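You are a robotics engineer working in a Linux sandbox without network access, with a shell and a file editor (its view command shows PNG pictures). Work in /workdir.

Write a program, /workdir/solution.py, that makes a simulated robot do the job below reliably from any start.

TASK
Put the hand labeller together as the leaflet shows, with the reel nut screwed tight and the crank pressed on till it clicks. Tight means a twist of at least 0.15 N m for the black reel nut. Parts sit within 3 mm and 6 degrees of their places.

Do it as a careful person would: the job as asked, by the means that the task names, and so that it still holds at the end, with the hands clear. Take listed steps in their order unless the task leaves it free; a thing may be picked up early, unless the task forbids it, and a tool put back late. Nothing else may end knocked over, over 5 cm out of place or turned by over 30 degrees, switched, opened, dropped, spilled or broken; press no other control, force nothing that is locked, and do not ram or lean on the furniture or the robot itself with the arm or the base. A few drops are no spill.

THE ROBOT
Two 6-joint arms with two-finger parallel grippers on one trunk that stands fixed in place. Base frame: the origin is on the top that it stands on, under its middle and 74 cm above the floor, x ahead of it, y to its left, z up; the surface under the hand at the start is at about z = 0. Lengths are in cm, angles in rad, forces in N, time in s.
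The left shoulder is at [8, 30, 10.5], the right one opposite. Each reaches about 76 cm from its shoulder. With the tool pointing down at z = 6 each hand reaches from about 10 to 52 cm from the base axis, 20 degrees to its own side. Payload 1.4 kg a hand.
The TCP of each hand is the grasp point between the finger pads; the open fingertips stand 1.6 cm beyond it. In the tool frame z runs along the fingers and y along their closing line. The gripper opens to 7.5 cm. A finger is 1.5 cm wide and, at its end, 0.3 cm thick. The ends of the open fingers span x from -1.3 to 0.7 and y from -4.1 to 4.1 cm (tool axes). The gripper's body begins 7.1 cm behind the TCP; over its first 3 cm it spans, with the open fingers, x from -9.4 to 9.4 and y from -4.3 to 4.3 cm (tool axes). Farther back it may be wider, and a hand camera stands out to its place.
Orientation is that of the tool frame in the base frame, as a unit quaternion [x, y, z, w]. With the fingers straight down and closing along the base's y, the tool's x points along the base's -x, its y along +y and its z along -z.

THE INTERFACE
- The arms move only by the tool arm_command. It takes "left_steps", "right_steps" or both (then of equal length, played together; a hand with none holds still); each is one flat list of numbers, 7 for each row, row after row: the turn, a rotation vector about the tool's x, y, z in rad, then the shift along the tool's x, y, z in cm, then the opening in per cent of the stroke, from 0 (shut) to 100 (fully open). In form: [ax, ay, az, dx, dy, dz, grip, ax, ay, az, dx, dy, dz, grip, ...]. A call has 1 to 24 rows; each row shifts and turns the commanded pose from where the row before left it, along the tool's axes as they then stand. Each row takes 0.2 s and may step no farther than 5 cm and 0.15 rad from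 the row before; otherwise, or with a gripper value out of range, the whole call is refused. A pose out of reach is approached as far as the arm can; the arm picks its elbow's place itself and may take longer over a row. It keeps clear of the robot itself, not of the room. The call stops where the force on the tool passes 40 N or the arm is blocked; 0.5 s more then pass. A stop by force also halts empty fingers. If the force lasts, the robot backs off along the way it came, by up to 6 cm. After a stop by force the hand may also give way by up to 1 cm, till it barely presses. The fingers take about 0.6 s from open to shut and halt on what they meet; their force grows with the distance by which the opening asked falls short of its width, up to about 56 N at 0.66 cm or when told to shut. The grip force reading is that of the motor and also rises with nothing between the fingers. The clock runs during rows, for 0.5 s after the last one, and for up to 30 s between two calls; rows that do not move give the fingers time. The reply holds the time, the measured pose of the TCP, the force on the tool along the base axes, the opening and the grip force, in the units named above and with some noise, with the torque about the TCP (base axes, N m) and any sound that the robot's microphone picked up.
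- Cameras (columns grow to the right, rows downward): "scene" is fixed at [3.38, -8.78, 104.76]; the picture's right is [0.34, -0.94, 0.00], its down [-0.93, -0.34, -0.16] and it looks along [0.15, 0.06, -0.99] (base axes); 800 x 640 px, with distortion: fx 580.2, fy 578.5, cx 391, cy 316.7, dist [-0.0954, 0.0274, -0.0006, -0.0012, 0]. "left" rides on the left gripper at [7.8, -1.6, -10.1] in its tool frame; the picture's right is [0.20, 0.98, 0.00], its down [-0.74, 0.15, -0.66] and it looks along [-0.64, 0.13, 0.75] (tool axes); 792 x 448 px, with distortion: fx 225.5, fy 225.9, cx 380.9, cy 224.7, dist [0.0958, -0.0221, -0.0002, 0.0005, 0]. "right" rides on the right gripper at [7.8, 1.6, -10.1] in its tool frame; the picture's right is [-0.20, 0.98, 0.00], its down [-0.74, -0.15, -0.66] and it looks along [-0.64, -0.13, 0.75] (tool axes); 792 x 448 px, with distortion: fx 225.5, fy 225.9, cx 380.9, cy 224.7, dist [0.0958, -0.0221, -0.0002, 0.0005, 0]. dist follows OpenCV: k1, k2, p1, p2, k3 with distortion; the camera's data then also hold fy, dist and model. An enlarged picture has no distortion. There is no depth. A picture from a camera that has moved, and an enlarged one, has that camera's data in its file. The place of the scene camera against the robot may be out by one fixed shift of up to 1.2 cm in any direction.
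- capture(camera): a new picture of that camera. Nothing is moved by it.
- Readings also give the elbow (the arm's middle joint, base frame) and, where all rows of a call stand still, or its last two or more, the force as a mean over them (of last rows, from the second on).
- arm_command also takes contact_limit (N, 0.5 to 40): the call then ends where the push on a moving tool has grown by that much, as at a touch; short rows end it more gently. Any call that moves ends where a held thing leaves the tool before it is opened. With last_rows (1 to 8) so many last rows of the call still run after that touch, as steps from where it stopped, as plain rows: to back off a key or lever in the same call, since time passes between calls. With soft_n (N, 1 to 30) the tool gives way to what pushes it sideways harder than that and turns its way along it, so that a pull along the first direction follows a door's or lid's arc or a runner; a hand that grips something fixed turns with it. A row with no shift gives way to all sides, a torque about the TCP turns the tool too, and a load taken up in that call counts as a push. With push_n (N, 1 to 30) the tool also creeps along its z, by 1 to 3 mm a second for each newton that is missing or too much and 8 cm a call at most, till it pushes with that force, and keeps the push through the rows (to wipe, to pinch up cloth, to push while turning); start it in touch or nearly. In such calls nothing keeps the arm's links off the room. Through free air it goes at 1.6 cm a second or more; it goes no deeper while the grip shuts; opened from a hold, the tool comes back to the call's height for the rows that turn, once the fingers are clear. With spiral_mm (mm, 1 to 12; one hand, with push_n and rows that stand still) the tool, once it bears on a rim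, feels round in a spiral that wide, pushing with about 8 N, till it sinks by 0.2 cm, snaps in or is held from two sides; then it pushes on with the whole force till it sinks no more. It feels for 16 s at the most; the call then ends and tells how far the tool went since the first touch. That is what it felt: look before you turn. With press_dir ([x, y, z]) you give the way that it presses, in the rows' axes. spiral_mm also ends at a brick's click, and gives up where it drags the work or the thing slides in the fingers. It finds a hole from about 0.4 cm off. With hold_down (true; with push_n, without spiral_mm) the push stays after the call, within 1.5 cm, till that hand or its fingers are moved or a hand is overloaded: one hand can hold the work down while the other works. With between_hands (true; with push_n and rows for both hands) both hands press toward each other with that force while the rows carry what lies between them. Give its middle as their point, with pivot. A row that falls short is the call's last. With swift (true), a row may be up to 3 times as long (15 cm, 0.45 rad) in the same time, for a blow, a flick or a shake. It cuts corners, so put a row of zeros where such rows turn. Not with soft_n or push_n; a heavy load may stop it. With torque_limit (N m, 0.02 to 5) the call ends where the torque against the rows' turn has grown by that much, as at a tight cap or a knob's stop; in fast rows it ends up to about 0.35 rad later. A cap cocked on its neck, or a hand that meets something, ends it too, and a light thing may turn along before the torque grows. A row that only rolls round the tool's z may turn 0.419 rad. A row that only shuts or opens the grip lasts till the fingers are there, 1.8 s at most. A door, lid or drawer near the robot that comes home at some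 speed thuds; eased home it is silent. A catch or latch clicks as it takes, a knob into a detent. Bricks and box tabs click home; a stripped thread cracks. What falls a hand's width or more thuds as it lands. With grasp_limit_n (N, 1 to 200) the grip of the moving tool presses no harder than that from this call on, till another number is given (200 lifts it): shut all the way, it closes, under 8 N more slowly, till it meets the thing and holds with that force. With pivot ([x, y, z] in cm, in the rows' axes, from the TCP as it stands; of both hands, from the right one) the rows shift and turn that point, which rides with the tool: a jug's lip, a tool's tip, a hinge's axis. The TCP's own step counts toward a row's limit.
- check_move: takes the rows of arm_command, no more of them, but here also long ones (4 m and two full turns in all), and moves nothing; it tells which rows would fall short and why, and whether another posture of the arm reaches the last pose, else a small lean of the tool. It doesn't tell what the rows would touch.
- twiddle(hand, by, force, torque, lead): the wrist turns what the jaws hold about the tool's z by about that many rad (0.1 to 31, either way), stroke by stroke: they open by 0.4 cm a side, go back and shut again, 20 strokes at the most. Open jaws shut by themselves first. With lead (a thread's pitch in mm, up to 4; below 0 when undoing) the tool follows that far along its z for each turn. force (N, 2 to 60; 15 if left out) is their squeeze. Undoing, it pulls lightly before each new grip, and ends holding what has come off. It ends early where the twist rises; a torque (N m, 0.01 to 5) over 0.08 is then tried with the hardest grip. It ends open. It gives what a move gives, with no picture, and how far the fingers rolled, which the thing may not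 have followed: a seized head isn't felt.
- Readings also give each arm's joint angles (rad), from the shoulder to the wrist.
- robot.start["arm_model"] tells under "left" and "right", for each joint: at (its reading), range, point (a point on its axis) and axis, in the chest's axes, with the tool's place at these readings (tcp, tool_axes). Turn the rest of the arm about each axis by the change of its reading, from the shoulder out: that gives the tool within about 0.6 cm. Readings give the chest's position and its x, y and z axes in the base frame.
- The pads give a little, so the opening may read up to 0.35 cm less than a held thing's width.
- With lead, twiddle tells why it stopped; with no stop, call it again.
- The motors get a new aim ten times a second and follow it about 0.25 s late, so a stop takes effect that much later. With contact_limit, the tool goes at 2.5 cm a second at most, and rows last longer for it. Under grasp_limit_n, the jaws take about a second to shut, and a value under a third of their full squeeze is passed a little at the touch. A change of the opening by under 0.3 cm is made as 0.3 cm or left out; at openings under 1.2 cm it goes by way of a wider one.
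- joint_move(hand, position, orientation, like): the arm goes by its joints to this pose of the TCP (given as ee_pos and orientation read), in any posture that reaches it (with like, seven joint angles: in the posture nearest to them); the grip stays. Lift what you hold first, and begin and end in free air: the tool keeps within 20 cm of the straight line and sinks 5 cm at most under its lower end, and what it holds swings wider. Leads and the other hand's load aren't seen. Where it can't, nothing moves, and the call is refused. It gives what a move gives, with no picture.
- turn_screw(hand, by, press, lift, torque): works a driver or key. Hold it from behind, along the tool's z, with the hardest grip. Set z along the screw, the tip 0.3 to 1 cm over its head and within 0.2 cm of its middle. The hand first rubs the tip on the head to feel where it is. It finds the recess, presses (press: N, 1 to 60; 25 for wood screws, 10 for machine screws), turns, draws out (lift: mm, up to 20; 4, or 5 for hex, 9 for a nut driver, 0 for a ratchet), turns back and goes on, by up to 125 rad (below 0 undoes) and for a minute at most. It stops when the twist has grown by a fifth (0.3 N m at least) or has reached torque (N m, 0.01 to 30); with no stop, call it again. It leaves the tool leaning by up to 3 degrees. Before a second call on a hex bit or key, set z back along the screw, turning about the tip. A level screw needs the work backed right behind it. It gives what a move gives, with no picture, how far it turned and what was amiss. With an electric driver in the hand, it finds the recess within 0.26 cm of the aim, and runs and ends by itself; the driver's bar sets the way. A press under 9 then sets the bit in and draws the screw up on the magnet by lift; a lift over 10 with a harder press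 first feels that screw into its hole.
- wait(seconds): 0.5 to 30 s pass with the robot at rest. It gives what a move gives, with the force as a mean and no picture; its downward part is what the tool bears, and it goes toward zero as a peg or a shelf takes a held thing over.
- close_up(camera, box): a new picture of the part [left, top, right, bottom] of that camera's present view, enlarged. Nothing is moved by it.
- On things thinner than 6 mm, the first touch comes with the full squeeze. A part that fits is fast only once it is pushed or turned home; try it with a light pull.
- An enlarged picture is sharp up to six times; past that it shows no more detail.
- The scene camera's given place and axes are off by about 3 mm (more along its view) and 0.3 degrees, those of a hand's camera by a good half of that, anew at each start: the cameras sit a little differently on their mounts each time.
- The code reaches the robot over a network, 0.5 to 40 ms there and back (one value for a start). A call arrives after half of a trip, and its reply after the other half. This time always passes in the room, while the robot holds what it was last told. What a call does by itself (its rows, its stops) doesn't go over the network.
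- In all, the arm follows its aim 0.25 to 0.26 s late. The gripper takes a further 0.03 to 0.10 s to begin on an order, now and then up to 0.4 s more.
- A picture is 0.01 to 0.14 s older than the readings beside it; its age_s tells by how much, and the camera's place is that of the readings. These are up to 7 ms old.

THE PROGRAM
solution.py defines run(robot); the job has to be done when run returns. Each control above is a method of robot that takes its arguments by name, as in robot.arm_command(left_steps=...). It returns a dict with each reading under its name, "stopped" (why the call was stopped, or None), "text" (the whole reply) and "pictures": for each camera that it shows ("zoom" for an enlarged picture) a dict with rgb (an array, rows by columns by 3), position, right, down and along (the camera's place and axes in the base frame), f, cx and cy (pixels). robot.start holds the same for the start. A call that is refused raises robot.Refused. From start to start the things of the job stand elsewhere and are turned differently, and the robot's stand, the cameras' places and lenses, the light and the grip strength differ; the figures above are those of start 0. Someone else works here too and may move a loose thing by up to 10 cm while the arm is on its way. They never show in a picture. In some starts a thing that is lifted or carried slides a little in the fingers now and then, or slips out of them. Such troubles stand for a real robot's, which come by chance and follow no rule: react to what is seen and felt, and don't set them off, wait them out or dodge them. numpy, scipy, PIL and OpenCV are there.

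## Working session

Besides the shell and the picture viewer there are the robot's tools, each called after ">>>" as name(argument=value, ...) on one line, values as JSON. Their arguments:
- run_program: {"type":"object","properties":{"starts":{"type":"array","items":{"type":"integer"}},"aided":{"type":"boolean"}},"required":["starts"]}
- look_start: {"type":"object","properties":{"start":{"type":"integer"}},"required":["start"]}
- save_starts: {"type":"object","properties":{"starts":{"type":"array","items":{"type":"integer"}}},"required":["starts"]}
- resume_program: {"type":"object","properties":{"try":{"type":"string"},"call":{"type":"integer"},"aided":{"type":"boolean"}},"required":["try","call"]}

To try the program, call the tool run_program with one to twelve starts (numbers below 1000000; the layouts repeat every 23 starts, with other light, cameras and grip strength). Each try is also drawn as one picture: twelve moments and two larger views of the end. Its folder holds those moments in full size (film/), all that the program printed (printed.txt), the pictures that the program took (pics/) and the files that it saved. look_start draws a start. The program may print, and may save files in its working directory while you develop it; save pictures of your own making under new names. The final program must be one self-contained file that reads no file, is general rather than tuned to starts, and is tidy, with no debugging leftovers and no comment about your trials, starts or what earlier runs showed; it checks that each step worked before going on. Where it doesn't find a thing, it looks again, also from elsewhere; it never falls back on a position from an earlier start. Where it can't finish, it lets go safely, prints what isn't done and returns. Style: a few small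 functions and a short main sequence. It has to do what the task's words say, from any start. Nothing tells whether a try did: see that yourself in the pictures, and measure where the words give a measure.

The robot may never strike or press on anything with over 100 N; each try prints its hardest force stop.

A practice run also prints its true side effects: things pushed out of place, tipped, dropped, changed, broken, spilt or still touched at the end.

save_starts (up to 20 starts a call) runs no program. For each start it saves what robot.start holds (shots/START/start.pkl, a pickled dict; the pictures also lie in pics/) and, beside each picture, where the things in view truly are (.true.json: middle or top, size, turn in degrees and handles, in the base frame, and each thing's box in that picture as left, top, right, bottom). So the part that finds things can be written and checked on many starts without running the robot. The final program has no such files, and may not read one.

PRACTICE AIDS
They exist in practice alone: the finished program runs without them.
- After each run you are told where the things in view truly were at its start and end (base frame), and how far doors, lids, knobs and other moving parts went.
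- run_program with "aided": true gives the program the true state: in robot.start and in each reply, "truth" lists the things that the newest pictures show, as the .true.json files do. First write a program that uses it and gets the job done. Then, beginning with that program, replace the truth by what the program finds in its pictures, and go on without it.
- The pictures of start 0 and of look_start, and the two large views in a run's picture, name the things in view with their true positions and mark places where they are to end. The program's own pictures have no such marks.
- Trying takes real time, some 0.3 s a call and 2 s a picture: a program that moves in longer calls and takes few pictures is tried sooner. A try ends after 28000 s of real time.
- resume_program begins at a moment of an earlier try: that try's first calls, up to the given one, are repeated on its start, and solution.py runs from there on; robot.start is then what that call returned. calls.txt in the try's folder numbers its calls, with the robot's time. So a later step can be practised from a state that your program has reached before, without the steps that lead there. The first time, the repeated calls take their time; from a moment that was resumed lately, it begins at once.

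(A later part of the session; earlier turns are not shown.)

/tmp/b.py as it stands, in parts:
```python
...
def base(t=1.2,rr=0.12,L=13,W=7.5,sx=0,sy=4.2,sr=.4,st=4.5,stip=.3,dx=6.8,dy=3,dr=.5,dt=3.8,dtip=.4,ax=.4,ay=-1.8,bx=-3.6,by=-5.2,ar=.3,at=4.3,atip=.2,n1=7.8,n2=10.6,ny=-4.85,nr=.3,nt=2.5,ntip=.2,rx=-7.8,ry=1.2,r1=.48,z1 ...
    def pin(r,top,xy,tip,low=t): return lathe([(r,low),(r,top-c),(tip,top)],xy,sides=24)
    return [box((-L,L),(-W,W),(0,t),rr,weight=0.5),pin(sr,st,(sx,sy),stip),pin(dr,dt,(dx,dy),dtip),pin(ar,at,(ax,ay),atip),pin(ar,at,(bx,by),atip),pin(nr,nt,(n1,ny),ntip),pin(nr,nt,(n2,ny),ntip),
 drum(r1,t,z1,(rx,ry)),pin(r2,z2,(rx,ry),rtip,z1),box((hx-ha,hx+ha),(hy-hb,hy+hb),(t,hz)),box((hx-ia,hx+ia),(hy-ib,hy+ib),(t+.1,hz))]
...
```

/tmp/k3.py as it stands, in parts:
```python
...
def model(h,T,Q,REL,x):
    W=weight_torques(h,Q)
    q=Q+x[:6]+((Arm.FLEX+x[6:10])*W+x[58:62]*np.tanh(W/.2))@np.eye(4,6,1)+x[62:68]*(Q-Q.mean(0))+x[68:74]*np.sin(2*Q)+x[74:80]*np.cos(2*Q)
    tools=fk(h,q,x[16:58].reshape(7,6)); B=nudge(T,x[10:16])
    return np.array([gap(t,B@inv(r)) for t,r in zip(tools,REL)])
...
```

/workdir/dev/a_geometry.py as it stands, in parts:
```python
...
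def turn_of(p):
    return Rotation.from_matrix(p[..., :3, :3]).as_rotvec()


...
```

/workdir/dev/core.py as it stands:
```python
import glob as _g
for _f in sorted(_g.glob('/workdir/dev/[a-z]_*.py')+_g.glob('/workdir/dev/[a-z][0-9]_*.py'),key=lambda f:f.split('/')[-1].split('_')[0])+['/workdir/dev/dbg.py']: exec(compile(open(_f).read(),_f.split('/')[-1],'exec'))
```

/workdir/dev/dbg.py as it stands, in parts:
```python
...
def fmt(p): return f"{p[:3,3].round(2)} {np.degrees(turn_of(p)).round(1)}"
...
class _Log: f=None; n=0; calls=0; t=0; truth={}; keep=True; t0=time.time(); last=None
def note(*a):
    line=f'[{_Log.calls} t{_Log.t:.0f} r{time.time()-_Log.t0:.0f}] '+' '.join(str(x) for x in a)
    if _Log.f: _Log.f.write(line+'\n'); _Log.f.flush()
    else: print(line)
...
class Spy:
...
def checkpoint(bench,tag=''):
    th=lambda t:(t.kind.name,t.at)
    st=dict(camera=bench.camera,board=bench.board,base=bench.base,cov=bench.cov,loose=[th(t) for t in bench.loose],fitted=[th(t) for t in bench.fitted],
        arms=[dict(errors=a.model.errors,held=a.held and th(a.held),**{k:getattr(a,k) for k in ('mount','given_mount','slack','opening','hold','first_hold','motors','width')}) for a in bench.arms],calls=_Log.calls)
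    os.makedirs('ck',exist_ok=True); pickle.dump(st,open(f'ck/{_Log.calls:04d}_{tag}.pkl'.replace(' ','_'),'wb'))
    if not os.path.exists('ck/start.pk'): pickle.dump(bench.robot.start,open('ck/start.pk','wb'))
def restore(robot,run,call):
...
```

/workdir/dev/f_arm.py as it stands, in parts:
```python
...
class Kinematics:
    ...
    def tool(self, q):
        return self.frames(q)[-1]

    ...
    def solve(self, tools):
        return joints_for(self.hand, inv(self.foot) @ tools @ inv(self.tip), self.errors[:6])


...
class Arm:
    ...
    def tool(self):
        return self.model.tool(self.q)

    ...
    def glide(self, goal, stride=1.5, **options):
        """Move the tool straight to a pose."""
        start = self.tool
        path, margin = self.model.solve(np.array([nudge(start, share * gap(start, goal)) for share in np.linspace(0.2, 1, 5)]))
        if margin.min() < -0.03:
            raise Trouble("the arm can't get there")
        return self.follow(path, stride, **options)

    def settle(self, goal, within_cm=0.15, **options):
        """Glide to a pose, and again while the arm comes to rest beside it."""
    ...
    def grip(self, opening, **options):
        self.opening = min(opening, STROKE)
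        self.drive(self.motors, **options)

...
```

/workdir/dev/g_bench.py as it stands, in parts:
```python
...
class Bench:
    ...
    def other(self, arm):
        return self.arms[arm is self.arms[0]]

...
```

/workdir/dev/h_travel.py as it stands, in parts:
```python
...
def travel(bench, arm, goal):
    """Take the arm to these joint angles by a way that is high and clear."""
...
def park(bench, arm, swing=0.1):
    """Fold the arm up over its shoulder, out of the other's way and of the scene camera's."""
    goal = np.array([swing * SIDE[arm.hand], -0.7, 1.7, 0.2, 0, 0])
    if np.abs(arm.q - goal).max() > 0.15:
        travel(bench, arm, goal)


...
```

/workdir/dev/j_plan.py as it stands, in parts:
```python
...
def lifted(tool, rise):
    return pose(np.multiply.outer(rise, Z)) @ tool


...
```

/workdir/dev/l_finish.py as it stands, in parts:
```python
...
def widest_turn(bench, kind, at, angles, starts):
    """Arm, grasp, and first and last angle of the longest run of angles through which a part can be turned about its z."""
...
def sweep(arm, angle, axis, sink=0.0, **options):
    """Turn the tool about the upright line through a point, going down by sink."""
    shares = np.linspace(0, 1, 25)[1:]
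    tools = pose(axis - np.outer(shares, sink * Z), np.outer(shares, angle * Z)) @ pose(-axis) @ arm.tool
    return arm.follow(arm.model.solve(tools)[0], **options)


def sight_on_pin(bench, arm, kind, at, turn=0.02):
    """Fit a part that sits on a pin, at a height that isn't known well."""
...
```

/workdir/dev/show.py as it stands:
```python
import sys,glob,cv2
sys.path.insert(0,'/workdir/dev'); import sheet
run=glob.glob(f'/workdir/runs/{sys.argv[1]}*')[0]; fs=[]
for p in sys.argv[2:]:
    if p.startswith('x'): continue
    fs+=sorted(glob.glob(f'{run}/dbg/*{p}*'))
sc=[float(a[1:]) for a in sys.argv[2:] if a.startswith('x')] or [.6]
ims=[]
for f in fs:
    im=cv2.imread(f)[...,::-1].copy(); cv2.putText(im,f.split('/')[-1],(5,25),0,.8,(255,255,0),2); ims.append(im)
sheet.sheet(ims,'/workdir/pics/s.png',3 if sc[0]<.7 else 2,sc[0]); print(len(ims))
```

```bash
cd /workdir; grep -v 'travel\|sight' runs/017_start7/log.txt | sed 's/stopped in row \([0-9]*\).*tool got/STOP\1/' | cut -c1-200 ; grep -i 'sound\|crack\|click\|heard' runs/017_start7/raw.txt | cut -c1-600| head -3
```

```text
[220 t274 r0] plan black nut cost 1.7 left lean 0 grip 2.6 seat tilt 4
[222 t278 r4] measure black nut flat 0.52 free 0.55 seen 107 [43.18 10.07  0.84] [  -0.3   -0.2 -120.5] sd [0.01 0.02 0.04] free-flat [-0.02 -0.   -0.    0.   -0.03 -0.01] err[ 0.08 -0.13 -0.01] tilt 
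[224 t280 r6] measure black nut flat 0.56 free 0.51 seen 122 [43.21 10.16  0.81] [  -0.2   -0.1 -120.5] sd [0.01 0.02 0.03] free-flat [-0.02 -0.01 -0.   -0.01 -0.06 -0.07] err[ 0.12 -0.04 -0.04] tilt 
[227 t282 r10] measure black nut flat 0.57 free 0.56 seen 142 [43.24 10.22  0.81] [  -0.    -0.  -120.5] sd [0.01 0.02 0.02] free-flat [-0.01  0.   -0.   -0.01 -0.02 -0.02] err[ 0.14  0.02 -0.04] tilt
[228 t285 r12] gripped 2.45 22.1 [-0.005  0.003 -0.001 -0.005  0.04  -0.12 ]
[230 t287 r14] load plain 0.42 free 0.42 seen 93 w 2.45 plain [-0.    -0.007  0.    -0.038 -0.001 -0.029] free [-0.005 -0.045  0.    -0.238  0.031  0.183]
[233 t291 r21] load plain 0.53 free 0.51 seen 85 w 2.45 plain [ 0.001 -0.011 -0.     0.06  -0.012  0.052] free [ 0.004 -0.056 -0.    -0.161  0.016  0.284]
[236 t294 r25] load plain 0.54 free 0.52 seen 97 w 2.45 plain [ 0.002 -0.012 -0.     0.057 -0.014  0.049] free [-0.002 -0.057  0.    -0.156  0.02   0.272]
[237 t296 r28] entry [0.001 0.004 0.005 0.041 0.022 1.699]
[238 t297 r30] down STOP5 [-0.004  0.001  0.007 -0.001 -0.044  0.794] [-3.0, 3.0, -0.6]
[239 t298 r33] down STOP3 [-0.005 -0.001  0.005 -0.014 -0.031  0.805] [-3.5, 2.1, -3.1]
[240 t300 r36] down STOP4 [-0.001 -0.002  0.    -0.03  -0.085  0.762] [-2.4, 3.0, -1.7]
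[241 t301 r38] down STOP3 [-0.002 -0.004  0.001 -0.016 -0.062  0.764] [-2.5, 1.9, -0.9]
[244 t303 r41] seated? black nut 0.58 [-0.   -0.02 -0.    0.03  0.02  0.72] err[ 0.08 -0.01 -0.75] tilt 0
[244 t303 r41] screw left -3.6651914291880923 -7.0685834705770345 [-0.   0.   1.9] [  0. 180.   0.]
[247 t309 r45] on pin black nut 0.61 [ 0.01  0.01 -0.   -0.01 -0.03 -0.02] err[ 0.08 -0.04 -0.02] tilt 0
[251 t319 r65] stroke 0 None 0.05 2.44 [-0.01 -0.01  2.88  0.12  0.02 -0.09] [-0.2, -1.2, 6.7]
[255 t327 r72] on pin black nut 0.62 [-0.   -0.01  0.    0.01  0.02  0.05] err[ 0.08 -0.02  0.06] tilt 0
[259 t338 r91] stroke 1 None 0.04 2.49 [ 0.   -0.01  2.88  0.13  0.03 -0.07] [-0.2, -1.2, 7.0]
[263 t346 r96] on pin black nut 0.57 [ 0.01 -0.01 -0.    0.01 -0.02 -0.06] err[ 0.09 -0.04 -0.06] tilt 0
[266 t356 r116] stroke 2 None 0.04 2.43 [-0.    0.01  2.88  0.12  0.01 -0.06] [-0.1, -4.8, 6.3]
[270 t364 r121] on pin black nut 0.55 [-0.   -0.   -0.   -0.01 -0.02  0.08] err[ 0.08 -0.06  0.05] tilt 0
[274 t374 r137] stroke 3 None 0.03 2.49 [-0.01 -0.    2.88  0.14  0.01 -0.07] [1.8, -3.1, 5.4]
[278 t383 r142] on pin black nut 0.56 [-0.01  0.   -0.   -0.    0.02  0.01] err[ 0.08 -0.04  0.1 ] tilt 0
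[281 t392 r161] stroke 4 None 0.09 2.44 [-0.    0.    2.87  0.16  0.1  -0.07] [-0.1, -3.9, 4.5]
[285 t400 r168] on pin black nut 0.61 [ 0.   -0.    0.   -0.01  0.02 -0.03] err[ 0.06 -0.03 -0.  ] tilt 0
[289 t411 r186] stroke 5 None 0.06 2.49 [-0.   -0.    2.88  0.1   0.02 -0.1 ] [1.7, -1.6, 3.9]
[293 t419 r192] on pin black nut 0.59 [ 0.   -0.01 -0.    0.01 -0.03 -0.02] err[ 0.07 -0.06  0.01] tilt 0
[297 t429 r211] stroke 6 None 0.02 2.43 [-0.01  0.    2.88  0.07 -0.05 -0.07] [-1.2, -1.0, 2.9]
[301 t438 r217] on pin black nut 0.61 [-0.01  0.    0.    0.   -0.01  0.04] err[ 0.07 -0.06  0.08] tilt 0
[305 t448 r237] stroke 7 None 0.03 2.49 [-0.   -0.    2.88  0.16  0.01 -0.05] [-1.5, 0.7, 2.4]
[309 t457 r242] on pin black nut 0.64 [ 0.    0.   -0.    0.03  0.08 -0.02] err[ 0.11  0.01 -0.01] tilt 0
[314 t467 r265] stroke 8 None 0.09 2.42 [ 0.    0.01  2.88  0.06 -0.08 -0.09] [-1.2, -2.8, 6.0]
[318 t476 r271] on pin black nut 0.58 [ 0.   -0.   -0.   -0.01 -0.   -0.03] err[ 0.1   0.01 -0.  ] tilt 0
[322 t486 r291] stroke 9 None 0.04 2.49 [ 0.   -0.    2.88  0.12 -0.04 -0.06] [1.1, -1.5, 3.6]
[326 t495 r296] on pin black nut 0.56 [ 0.   -0.01 -0.    0.03 -0.   -0.05] err[ 0.12  0.01 -0.02] tilt 0
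[329 t504 r316] stroke 10 None 0.1 2.43 [ 0.    0.    2.87  0.06 -0.09 -0.08] [-3.1, 1.7, 2.3]
[333 t512 r322] on pin black nut 0.58 [-0.   -0.   -0.   -0.02 -0.03  0.05] err[ 0.1  -0.02  0.06] tilt 0
[336 t518 r330] stroke 11 stopped in row 8 (left hand): the torque grew by the amount  -0.06 2.49 [ 0.    0.01 -0.75  0.05  0.03 -0.02] [0.9, -0.4, 1.5]
[339 t521 r333] on pin black nut 0.55 [-0.    0.   -0.   -0.03 -0.01  0.11] err[ 0.07 -0.03  0.11] tilt 0
[341 t524 r338] stroke 12 stopped in row 3 (left hand): the torque grew by the amount  -0.01 2.45 [-0.    0.01 -0.08  0.01  0.01  0.01] [1.8, -0.1, 0.5]
[344 t526 r341] on pin black nut 0.61 [-0.   -0.01 -0.    0.05  0.01  0.03] err[ 0.12 -0.02  0.07] tilt 0
[346 t530 r346] stroke 13 stopped in row 3 (left hand): the torque grew by the amount  -0.08 2.44 [ 0.    0.   -0.06  0.04  0.03 -0.01] [2.3, -0.1, 0.6]
[349 t532 r349] on pin black nut 0.60 [-0.   -0.01 -0.   -0.02  0.01  0.07] err[ 0.1  -0.01  0.07] tilt 0
[353 t536 r354] stroke 14 stopped in row 3 (left hand): the torque grew by the amount  -0.07 2.44 [ 0.    0.   -0.05  0.01  0.05  0.01] [2.4, 0.4, 1.3]
[356 t538 r357] on pin black nut 0.59 [-0.   -0.01 -0.   -0.    0.02  0.06] err[0.1  0.   0.07] tilt 0
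[358 t541 r362] stroke 15 stopped in row 3 (left hand): the torque grew by the amount  -0.04 2.43 [ 0.    0.   -0.05  0.03  0.03  0.01] [1.2, -0.1, 2.2]
[361 t543 r364] on pin black nut 0.61 [-0.   -0.01 -0.    0.02 -0.    0.06] err[0.12 0.   0.06] tilt 0
[363 t546 r369] stroke 16 stopped in row 4 (left hand): the torque grew by the amount  -0.14 2.43 [ 0.01  0.01 -0.07  0.03  0.02  0.01] [-0.5, -0.2, -0.1]
[366 t548 r372] on pin black nut 0.62 [ 0.   -0.   -0.    0.01 -0.02  0.07] err[ 0.13 -0.02  0.06] tilt 0
[368 t551 r377] stroke 17 stopped in row 3 (left hand): the torque grew by the amount  0.0 2.44 [-0.   -0.   -0.09  0.02  0.    0.01] [2.0, 0.5, 0.8]
[371 t553 r380] on pin black nut 0.59 [ 0.   -0.   -0.   -0.05 -0.01  0.1 ] err[ 0.08 -0.03  0.09] tilt 0
[374 t558 r385] stroke 18 stopped in row 3 (left hand): the torque grew by the amount  -0.06 2.43 [ 0.   -0.   -0.08  0.06  0.05 -0.  ] [2.8, -0.9, 1.6]
[377 t560 r388] on pin black nut 0.61 [-0.   -0.   -0.   -0.    0.01  0.06] err[ 0.07 -0.02  0.08] tilt 0
[379 t563 r393] stroke 19 stopped in row 4 (left hand): the torque grew by the amount  -0.22 2.44 [ 0.    0.   -0.1   0.01  0.04  0.02] [3.2, -1.7, 0.8]
[383 t566 r396] on pin black nut 0.58 [ 0.   -0.   -0.   -0.01  0.03  0.03] err[0.07 0.03 0.08] tilt 0
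[383 t566 r397] plan blue spool cost 1.4 right lean 20 grip 2.2 seat tilt 21
[386 t576 r402] measure blue spool flat 0.79 free 0.80 seen 174 [ 26.91 -13.08   0.78] [-0.  -0.  44.2] sd [0.01 0.01 0.02] free-flat [ 0. -0.  0. -0. -0.  0.] err[ 0.11 -0.08 -0.07] tilt 0
[389 t579 r404] measure blue spool flat 0.79 free 0.79 seen 191 [ 26.84 -12.95   0.81] [ 0.1 -0.1 44.2] sd [0.01 0.01 0.01] free-flat [ 0. -0.  0. -0. -0.  0.] err[ 0.04  0.04 -0.04] tilt 0
[392 t582 r407] measure blue spool flat 0.77 free 0.77 seen 178 [ 26.81 -12.97   0.8 ] [ 0.1 -0.1 44.2] sd [0.01 0.01 0.01] free-flat [ 0. -0.  0.  0. -0.  0.] err[ 0.01  0.03 -0.05] tilt 0
[393 t584 r409] gripped 2.12 22.4 [ 0.006  0.     0.002  0.057 -0.151  0.003]
[395 t586 r411] load plain 0.78 free 0.79 seen 149 w 2.12 plain [ 0.002 -0.001 -0.001 -0.031  0.001 -0.033] free [ 0.002 -0.001 -0.001 -0.029  0.001 -0.038]
[398 t589 r415] load plain 0.74 free 0.74 seen 113 w 2.12 plain [ 0.002  0.001 -0.001 -0.024  0.001 -0.03 ] free [ 0.002  0.001 -0.001 -0.02   0.002 -0.038]
[401 t591 r419] load plain 0.75 free 0.76 seen 124 w 2.12 plain [ 0.001  0.002 -0.    -0.024  0.004 -0.032] free [ 0.002  0.    -0.001 -0.025  0.004 -0.035]
[403 t594 r422] entry [ 0.003  0.002  0.001 -0.02  -0.022  3.629]
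[404 t595 r423] down STOP5 [ 0.007 -0.003  0.003  0.043  0.045  3.26 ] [-2.7, -3.1, -1.2]
[405 t596 r425] down STOP3 [ 0.008 -0.005  0.003  0.059  0.118  3.286] [-2.5, -3.2, -1.0]
[406 t598 r426] down STOP4 [ 0.008 -0.005  0.003  0.022  0.031  3.218] [-1.9, -2.5, -1.5]
[407 t600 r429] down None [-0.01  -0.002  0.002  0.017 -0.051 -0.102] [-1.2, -2.1, 1.8]
[410 t603 r431] seated? blue spool 0.78 [ 0.   -0.    0.   -0.11  0.07  0.08] err[ 0.08  0.01 -0.05] tilt 0
[410 t603 r432] plan black drum cost 1.1 right lean 10 grip 4.4 seat tilt 11
[412 t606 r435] measure black drum flat 0.81 free 0.81 seen 181 [39.47 -3.85  0.84] [ 0.  -0.  33.4] sd [0.01 0.01 0.02] free-flat [ 0. -0.  0. -0. -0.  0.] err[0.07 0.05 0.04] tilt 0
[415 t608 r437] measure black drum flat 0.78 free 0.78 seen 180 [39.41 -3.81  0.83] [ 0.   0.  33.4] sd [0.01 0.01 0.01] free-flat [ 0.  0.  0. -0.  0.  0.] err[0.02 0.09 0.03] tilt 0
[418 t611 r440] measure black drum flat 0.74 free 0.74 seen 178 [39.41 -3.84  0.8 ] [ 0.1  0.1 33.4] sd [0.01 0.01 0.01] free-flat [ 0. -0.  0.  0.  0. -0.] err[ 0.02  0.06 -0.  ] tilt 0
[419 t613 r442] gripped 4.08 9.5 [ 0.001 -0.    -0.004  0.09  -0.107  0.017]
[421 t615 r445] load plain 0.38 free 0.42 seen 144 w 4.08 plain [-0.002  0.006  0.    -0.086  0.007 -0.035] free [-0.007 -0.005  0.001 -0.133  0.03  -0.01 ]
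[424 t618 r448] load plain 0.38 free 0.46 seen 115 w 4.08 plain [-0.004  0.007  0.001 -0.075  0.012 -0.038] free [-0.018 -0.004  0.003 -0.169  0.045  0.039]
[428 t621 r453] load plain 0.42 free 0.42 seen 131 w 4.08 plain [-0.002  0.004  0.     0.014  0.006 -0.004] free [ 0.006  0.001 -0.001  0.005 -0.006 -0.004]
[435 t627 r460] entry [-0.003  0.002 -0.002 -0.025  0.001  2.968]
[436 t630 r464] down None [ 0.002 -0.005  0.001  0.083 -0.023 -0.03 ] [0.8, 0.9, 0.2]
[439 t633 r466] seated? black drum 0.77 [-0.   -0.    0.    0.01  0.02  0.1 ] err[ 0.07  0.02 -0.  ] tilt 0
[439 t633 r476] plan crank cost 14.5 right lean 95 grip 1.6 HALT [ 22.75 -17.     1.98] [  0.  131.6 122.8] tilt 4
[441 t645 r482] measure crank flat 0.77 free 0.79 seen 127 [ 31.89 -19.94   1.93] [68.5 77.2 71.3] sd [0.02 0.01 0.04] free-flat [-0.02 -0.01 -0.01 -0.02  0.02  0.04] err[ 0.08  0.11 -0.03] tilt 94
[443 t647 r484] measure crank flat 0.77 free 0.77 seen 142 [ 31.89 -19.95   1.92] [68.3 77.3 70.8] sd [0.01 0.01 0.03] free-flat [-0.01 -0.   -0.01 -0.01  0.01  0.03] err[ 0.09  0.1  -0.05] tilt 94
[445 t649 r486] measure crank flat 0.78 free 0.78 seen 140 [ 31.86 -19.96   1.92] [68.2 77.4 70.5] sd [0.01 0.01 0.02] free-flat [-0.01 -0.   -0.   -0.01  0.01  0.02] err[ 0.07  0.09 -0.06] tilt 94
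[446 t651 r487] gripped 1.48 21.1 [ 0.008  0.005  0.003  0.012  0.014 -0.01 ]
[448 t653 r490] load plain 0.62 free 0.76 seen 126 w 1.48 plain [ 0.011  0.002 -0.    -0.001 -0.022 -0.139] free [ 0.017 -0.007 -0.001  0.043  0.012 -0.227]
[450 t658 r493] load plain 0.70 free 0.70 seen 124 w 1.48 plain [-0.002 -0.001 -0.    -0.005 -0.005  0.013] free [-0.003 -0.    -0.001 -0.01  -0.01   0.023]
[454 t663 r497] plan crank cost 6.0 left lean 52 grip 1.6 seat tilt 42
[459 t676 r504] measure crank flat 0.53 free 0.54 seen 90 [ 22.6  -16.88   2.02] [ -0.5 131.  122.2] sd [0.02 0.05 0.03] free-flat [ 0.02 -0.03  0.01  0.03 -0.07 -0.06] err[0.17 0.03 0.05] tilt 94
[461 t678 r506] measure crank flat 0.44 free 0.54 seen 86 [ 22.55 -16.96   1.99] [ -2.8 128.8 123.4] sd [0.02 0.05 0.02] free-flat [ 0.02 -0.02  0.01  0.03 -0.08 -0.04] err[ 0.1  -0.06  0.03] tilt 94
[468 t684 r514] measure crank flat 0.50 free 0.64 seen 64 [ 22.57 -16.97   1.95] [ -2.8 128.8 123.2] sd [0.02 0.04 0.02] free-flat [ 0.03 -0.02  0.01  0.03 -0.07 -0.05] err[ 0.12 -0.08 -0.01] tilt 94
[469 t687 r518] gripped 1.48 22.6 [ 0.002  0.005  0.003  0.063 -0.022  0.052]
[471 t688 r520] load plain 0.66 free 0.68 seen 50 w 1.48 plain [ 0.001 -0.011  0.006 -0.07  -0.026 -0.042] free [ 0.005 -0.017  0.005 -0.059 -0.035 -0.071]
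[474 t693 r525] load plain 0.60 free 0.65 seen 64 w 1.47 plain [-0.002 -0.005  0.006 -0.065 -0.024 -0.043] free [ 0.007 -0.037 -0.006 -0.108 -0.014 -0.067]
[477 t696 r530] load plain 0.59 free 0.65 seen 66 w 1.47 plain [-0.002 -0.005  0.007 -0.067 -0.026 -0.044] free [ 0.006 -0.034 -0.005 -0.101 -0.016 -0.067]
[482 t701 r536] entry [ 0.002 -0.004  0.001  0.024  0.029  1.55 ]
[483 t703 r538] down None [-0.003 -0.01   0.004  0.03   0.087  0.11 ] [-0.3, 0.7, 1.9]
[486 t706 r541] seated? crank 0.74 [-0.01  0.   -0.01  0.02  0.02  0.1 ] err[ 0.01 -0.02 -0.1 ] tilt 0
```

```bash
cd /workdir; tail -2 runs/017_start7/calls.txt; ls runs/017_start7/ck; cat > /workdir/solution.py <<'EOF'
exec(open('/workdir/dev/core.py').read())
def run(robot):
    robot=Spy(robot)
    bench=restore(robot,'017',486); step=JOB[10]
    at=bench.base@bench.fitted.pop().at; seat=bench.base@step.seat
    for _ in range(3):
        left=turn_of(seat@inv(at))[2]
        angles=np.linspace(0,left,2+int(abs(left)/(15*DEG)))
        arm,grasp,_,reached=widest_turn(bench,CRANK,at,angles,[0])
        note('turn',arm.hand,left,reached,fmt(grasp.tool))
        park(bench,bench.other(arm))
        arm.opening=grasp.width+SPARE_OPENING
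        travel(bench,arm,arm.model.solve(lifted(at@grasp.tool,4.5))[0])
        for rise in (4.5,0):
            arm.settle(lifted(at@grasp.tool,rise),0.2)
            at=sight_on_pin(bench,arm,CRANK,at,0.1).at
        arm.settle(at@grasp.tool,0.12)
        arm.grip(0,grasp_limit_n=200); note('grip',arm.width)
        hold=inv(arm.tool)@at
        sweep(arm,reached,at[:3,3])
        at=sight_on_pin(bench,arm,CRANK,arm.tool@hold,0.1).at
        if reached==left: break
        arm.grip(3.8); arm.glide(lifted(arm.tool,4.5))
    checkpoint(bench,'press')
    t0=arm.tool
    for lim in (8,12,16,20,25,30,35):
        st=arm.glide(lifted(t0,-1.5),0.3,contact_limit=lim)
        note(lim,st and st[:20],gap(t0,arm.tool).round(2),arm.reply[arm.hand+'_force'],[k for k in arm.reply if 'left' not in k and 'right' not in k],[l for l in arm.reply['text'].split('\n') if not l.startswith(('left','right','chest','t:','stopped'))])
        sight_on_pin(bench,arm,CRANK,seat,0.1); note([t for t in _Log.last if t['name']=='crank'])
    arm.grip(3.8); arm.glide(lifted(arm.tool,4.5))
    sight_on_pin(bench,arm,CRANK,seat,0.1)
    park(bench,arm)
EOF
```

```text
485 705.8 s arm_command
486 705.8 s close_up
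0230_taken_black_nut.pkl
0383_done_black_nut.pkl
0395_taken_blue_spool.pkl
0410_done_blue_spool.pkl
0421_taken_black_drum.pkl
0439_done_black_drum.pkl
0448_taken_crank.pkl
0471_taken_crank.pkl
0486_done_crank.pkl
start.pk
```

>>> resume_program(try="017_start7", call=486, aided=true)

```text
start 7: the program crashed; ended at 731 s after 23 calls; force stops 0; side effects: none; picture: runs/018_start7/film.png
truly, at the start (base frame, cm): labeller base middle [28.0, 8.0, 4.3], turned -90.0 degrees; grey reel hub middle [44.4, 38.3, 2.1], turned 142.0 degrees; ampoule label roll middle [29.5, 26.5, 1.9], turned -90.0 degrees; red reel cover middle [20.7, 38.6, 1.5], turned -166.0 degrees; white guide roller middle [11.3, -0.3, 1.4], turned -114.0 degrees; white guide roller middle [8.3, -9.4, 1.4], turned -138.0 degrees; steel peel plate middle [41.0, 2.0, 2.5], turned -90.0 degrees; blue take-up spool middle [26.8, -13.0, 2.3], turned 74.0 degrees; black drive drum middle [39.4, -3.9, 2.8], turned -96.0 degrees; orange ampoule nest middle [18.0, -15.2, 1.6], turned -3.0 degrees; black reel nut middle [43.1, 10.2, 1.5], turned -161.0 degrees; crank middle [33.6, -18.1, 1.8], turned 96.0 degrees; labeller work board middle [30.0, 8.0, 1.0], turned -90.0 degrees; labeller leaflet middle [57.5, 8.0, 13.3], turned -90.0 degrees
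truly, at the end (base frame, cm): labeller base middle [28.0, 8.0, 4.3], turned -90.0 degrees; grey reel hub middle [29.2, 15.8, 3.6], turned 98.0 degrees; red reel cover middle [29.2, 15.8, 5.6], turned 109.0 degrees; white guide roller middle [26.2, 7.6, 3.7], turned -25.0 degrees; white guide roller middle [22.8, 11.6, 3.7], turned -153.0 degrees; steel peel plate middle [24.0, 4.5, 4.0], turned -90.0 degrees; blue take-up spool middle [32.2, 8.0, 3.8], turned 90.0 degrees; black drive drum middle [29.3, -1.6, 4.4], turned -34.0 degrees; orange ampoule nest middle [24.0, -1.2, 3.1], turned -90.0 degrees; black reel nut middle [29.2, 15.8, 6.9], turned -105.0 degrees; crank middle [33.6, -18.1, 1.8], turned 96.0 degrees; labeller work board middle [30.0, 8.0, 1.0], turned -90.0 degrees; labeller leaflet middle [57.5, 8.0, 13.3], turned -90.0 degrees
Traceback (most recent call last):
  File "solution.py", line 9, in run
    arm,grasp,_,reached=widest_turn(bench,CRANK,at,angles,[0])
                        ~~~~~~~~~~~^^^^^^^^^^^^^^^^^^^^^^^^^^^
  File "l_finish.py", line 23, in widest_turn
<run_path>.Trouble: the crank can't be turned
```

```bash
cd /workdir; grep -v 'travel\|sight' runs/018_start7/log.txt | cut -c1-260 ; grep -i 'sound\|crack\|click\|heard' runs/018_start7/raw.txt | cut -c1-300| head -3
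```

```text
[486 t703 r0] turn left 2.8797932657906435 2.639810493641423 [ 0.   -0.    1.85] [-180.    0.    0.]
[489 t709 r4] on pin crank 0.08 [-0.01  0.01 -0.05  0.    0.01  0.08] err[-2.89 21.03  5.38] tilt 94
[497 t716 r17] on pin crank 0.12 [ 0.   -0.    0.05  0.02  0.01  0.2 ] err[-2.95 21.01  5.58] tilt 94
[504 t722 r32] grip 0.0
[507 t728 r45] on pin crank 0.16 [-0.01  0.01 -0.12 -0.02  0.01  0.1 ] err[-1.08 16.08  4.18] tilt 94
```

```bash
cd /workdir; python3 dev/show.py 017 0421_load 0428_load 0468_measure 0477_load 0486_seated 0401_load x.6; grep -A12 'plan peel\|plan label' runs/013_start7/log.txt | grep 'entry\|down' | sed 's/stopped in row \([0-9]*\).*tool got/STOP\1/' | cut -c1-200
```

```text
6
[142 t182 r229] entry [ 0.005  0.     0.001  0.042 -0.025  1.331]
[191 t240 r309] entry [-0.007 -0.003  0.002 -0.003  0.008  2.723]
```

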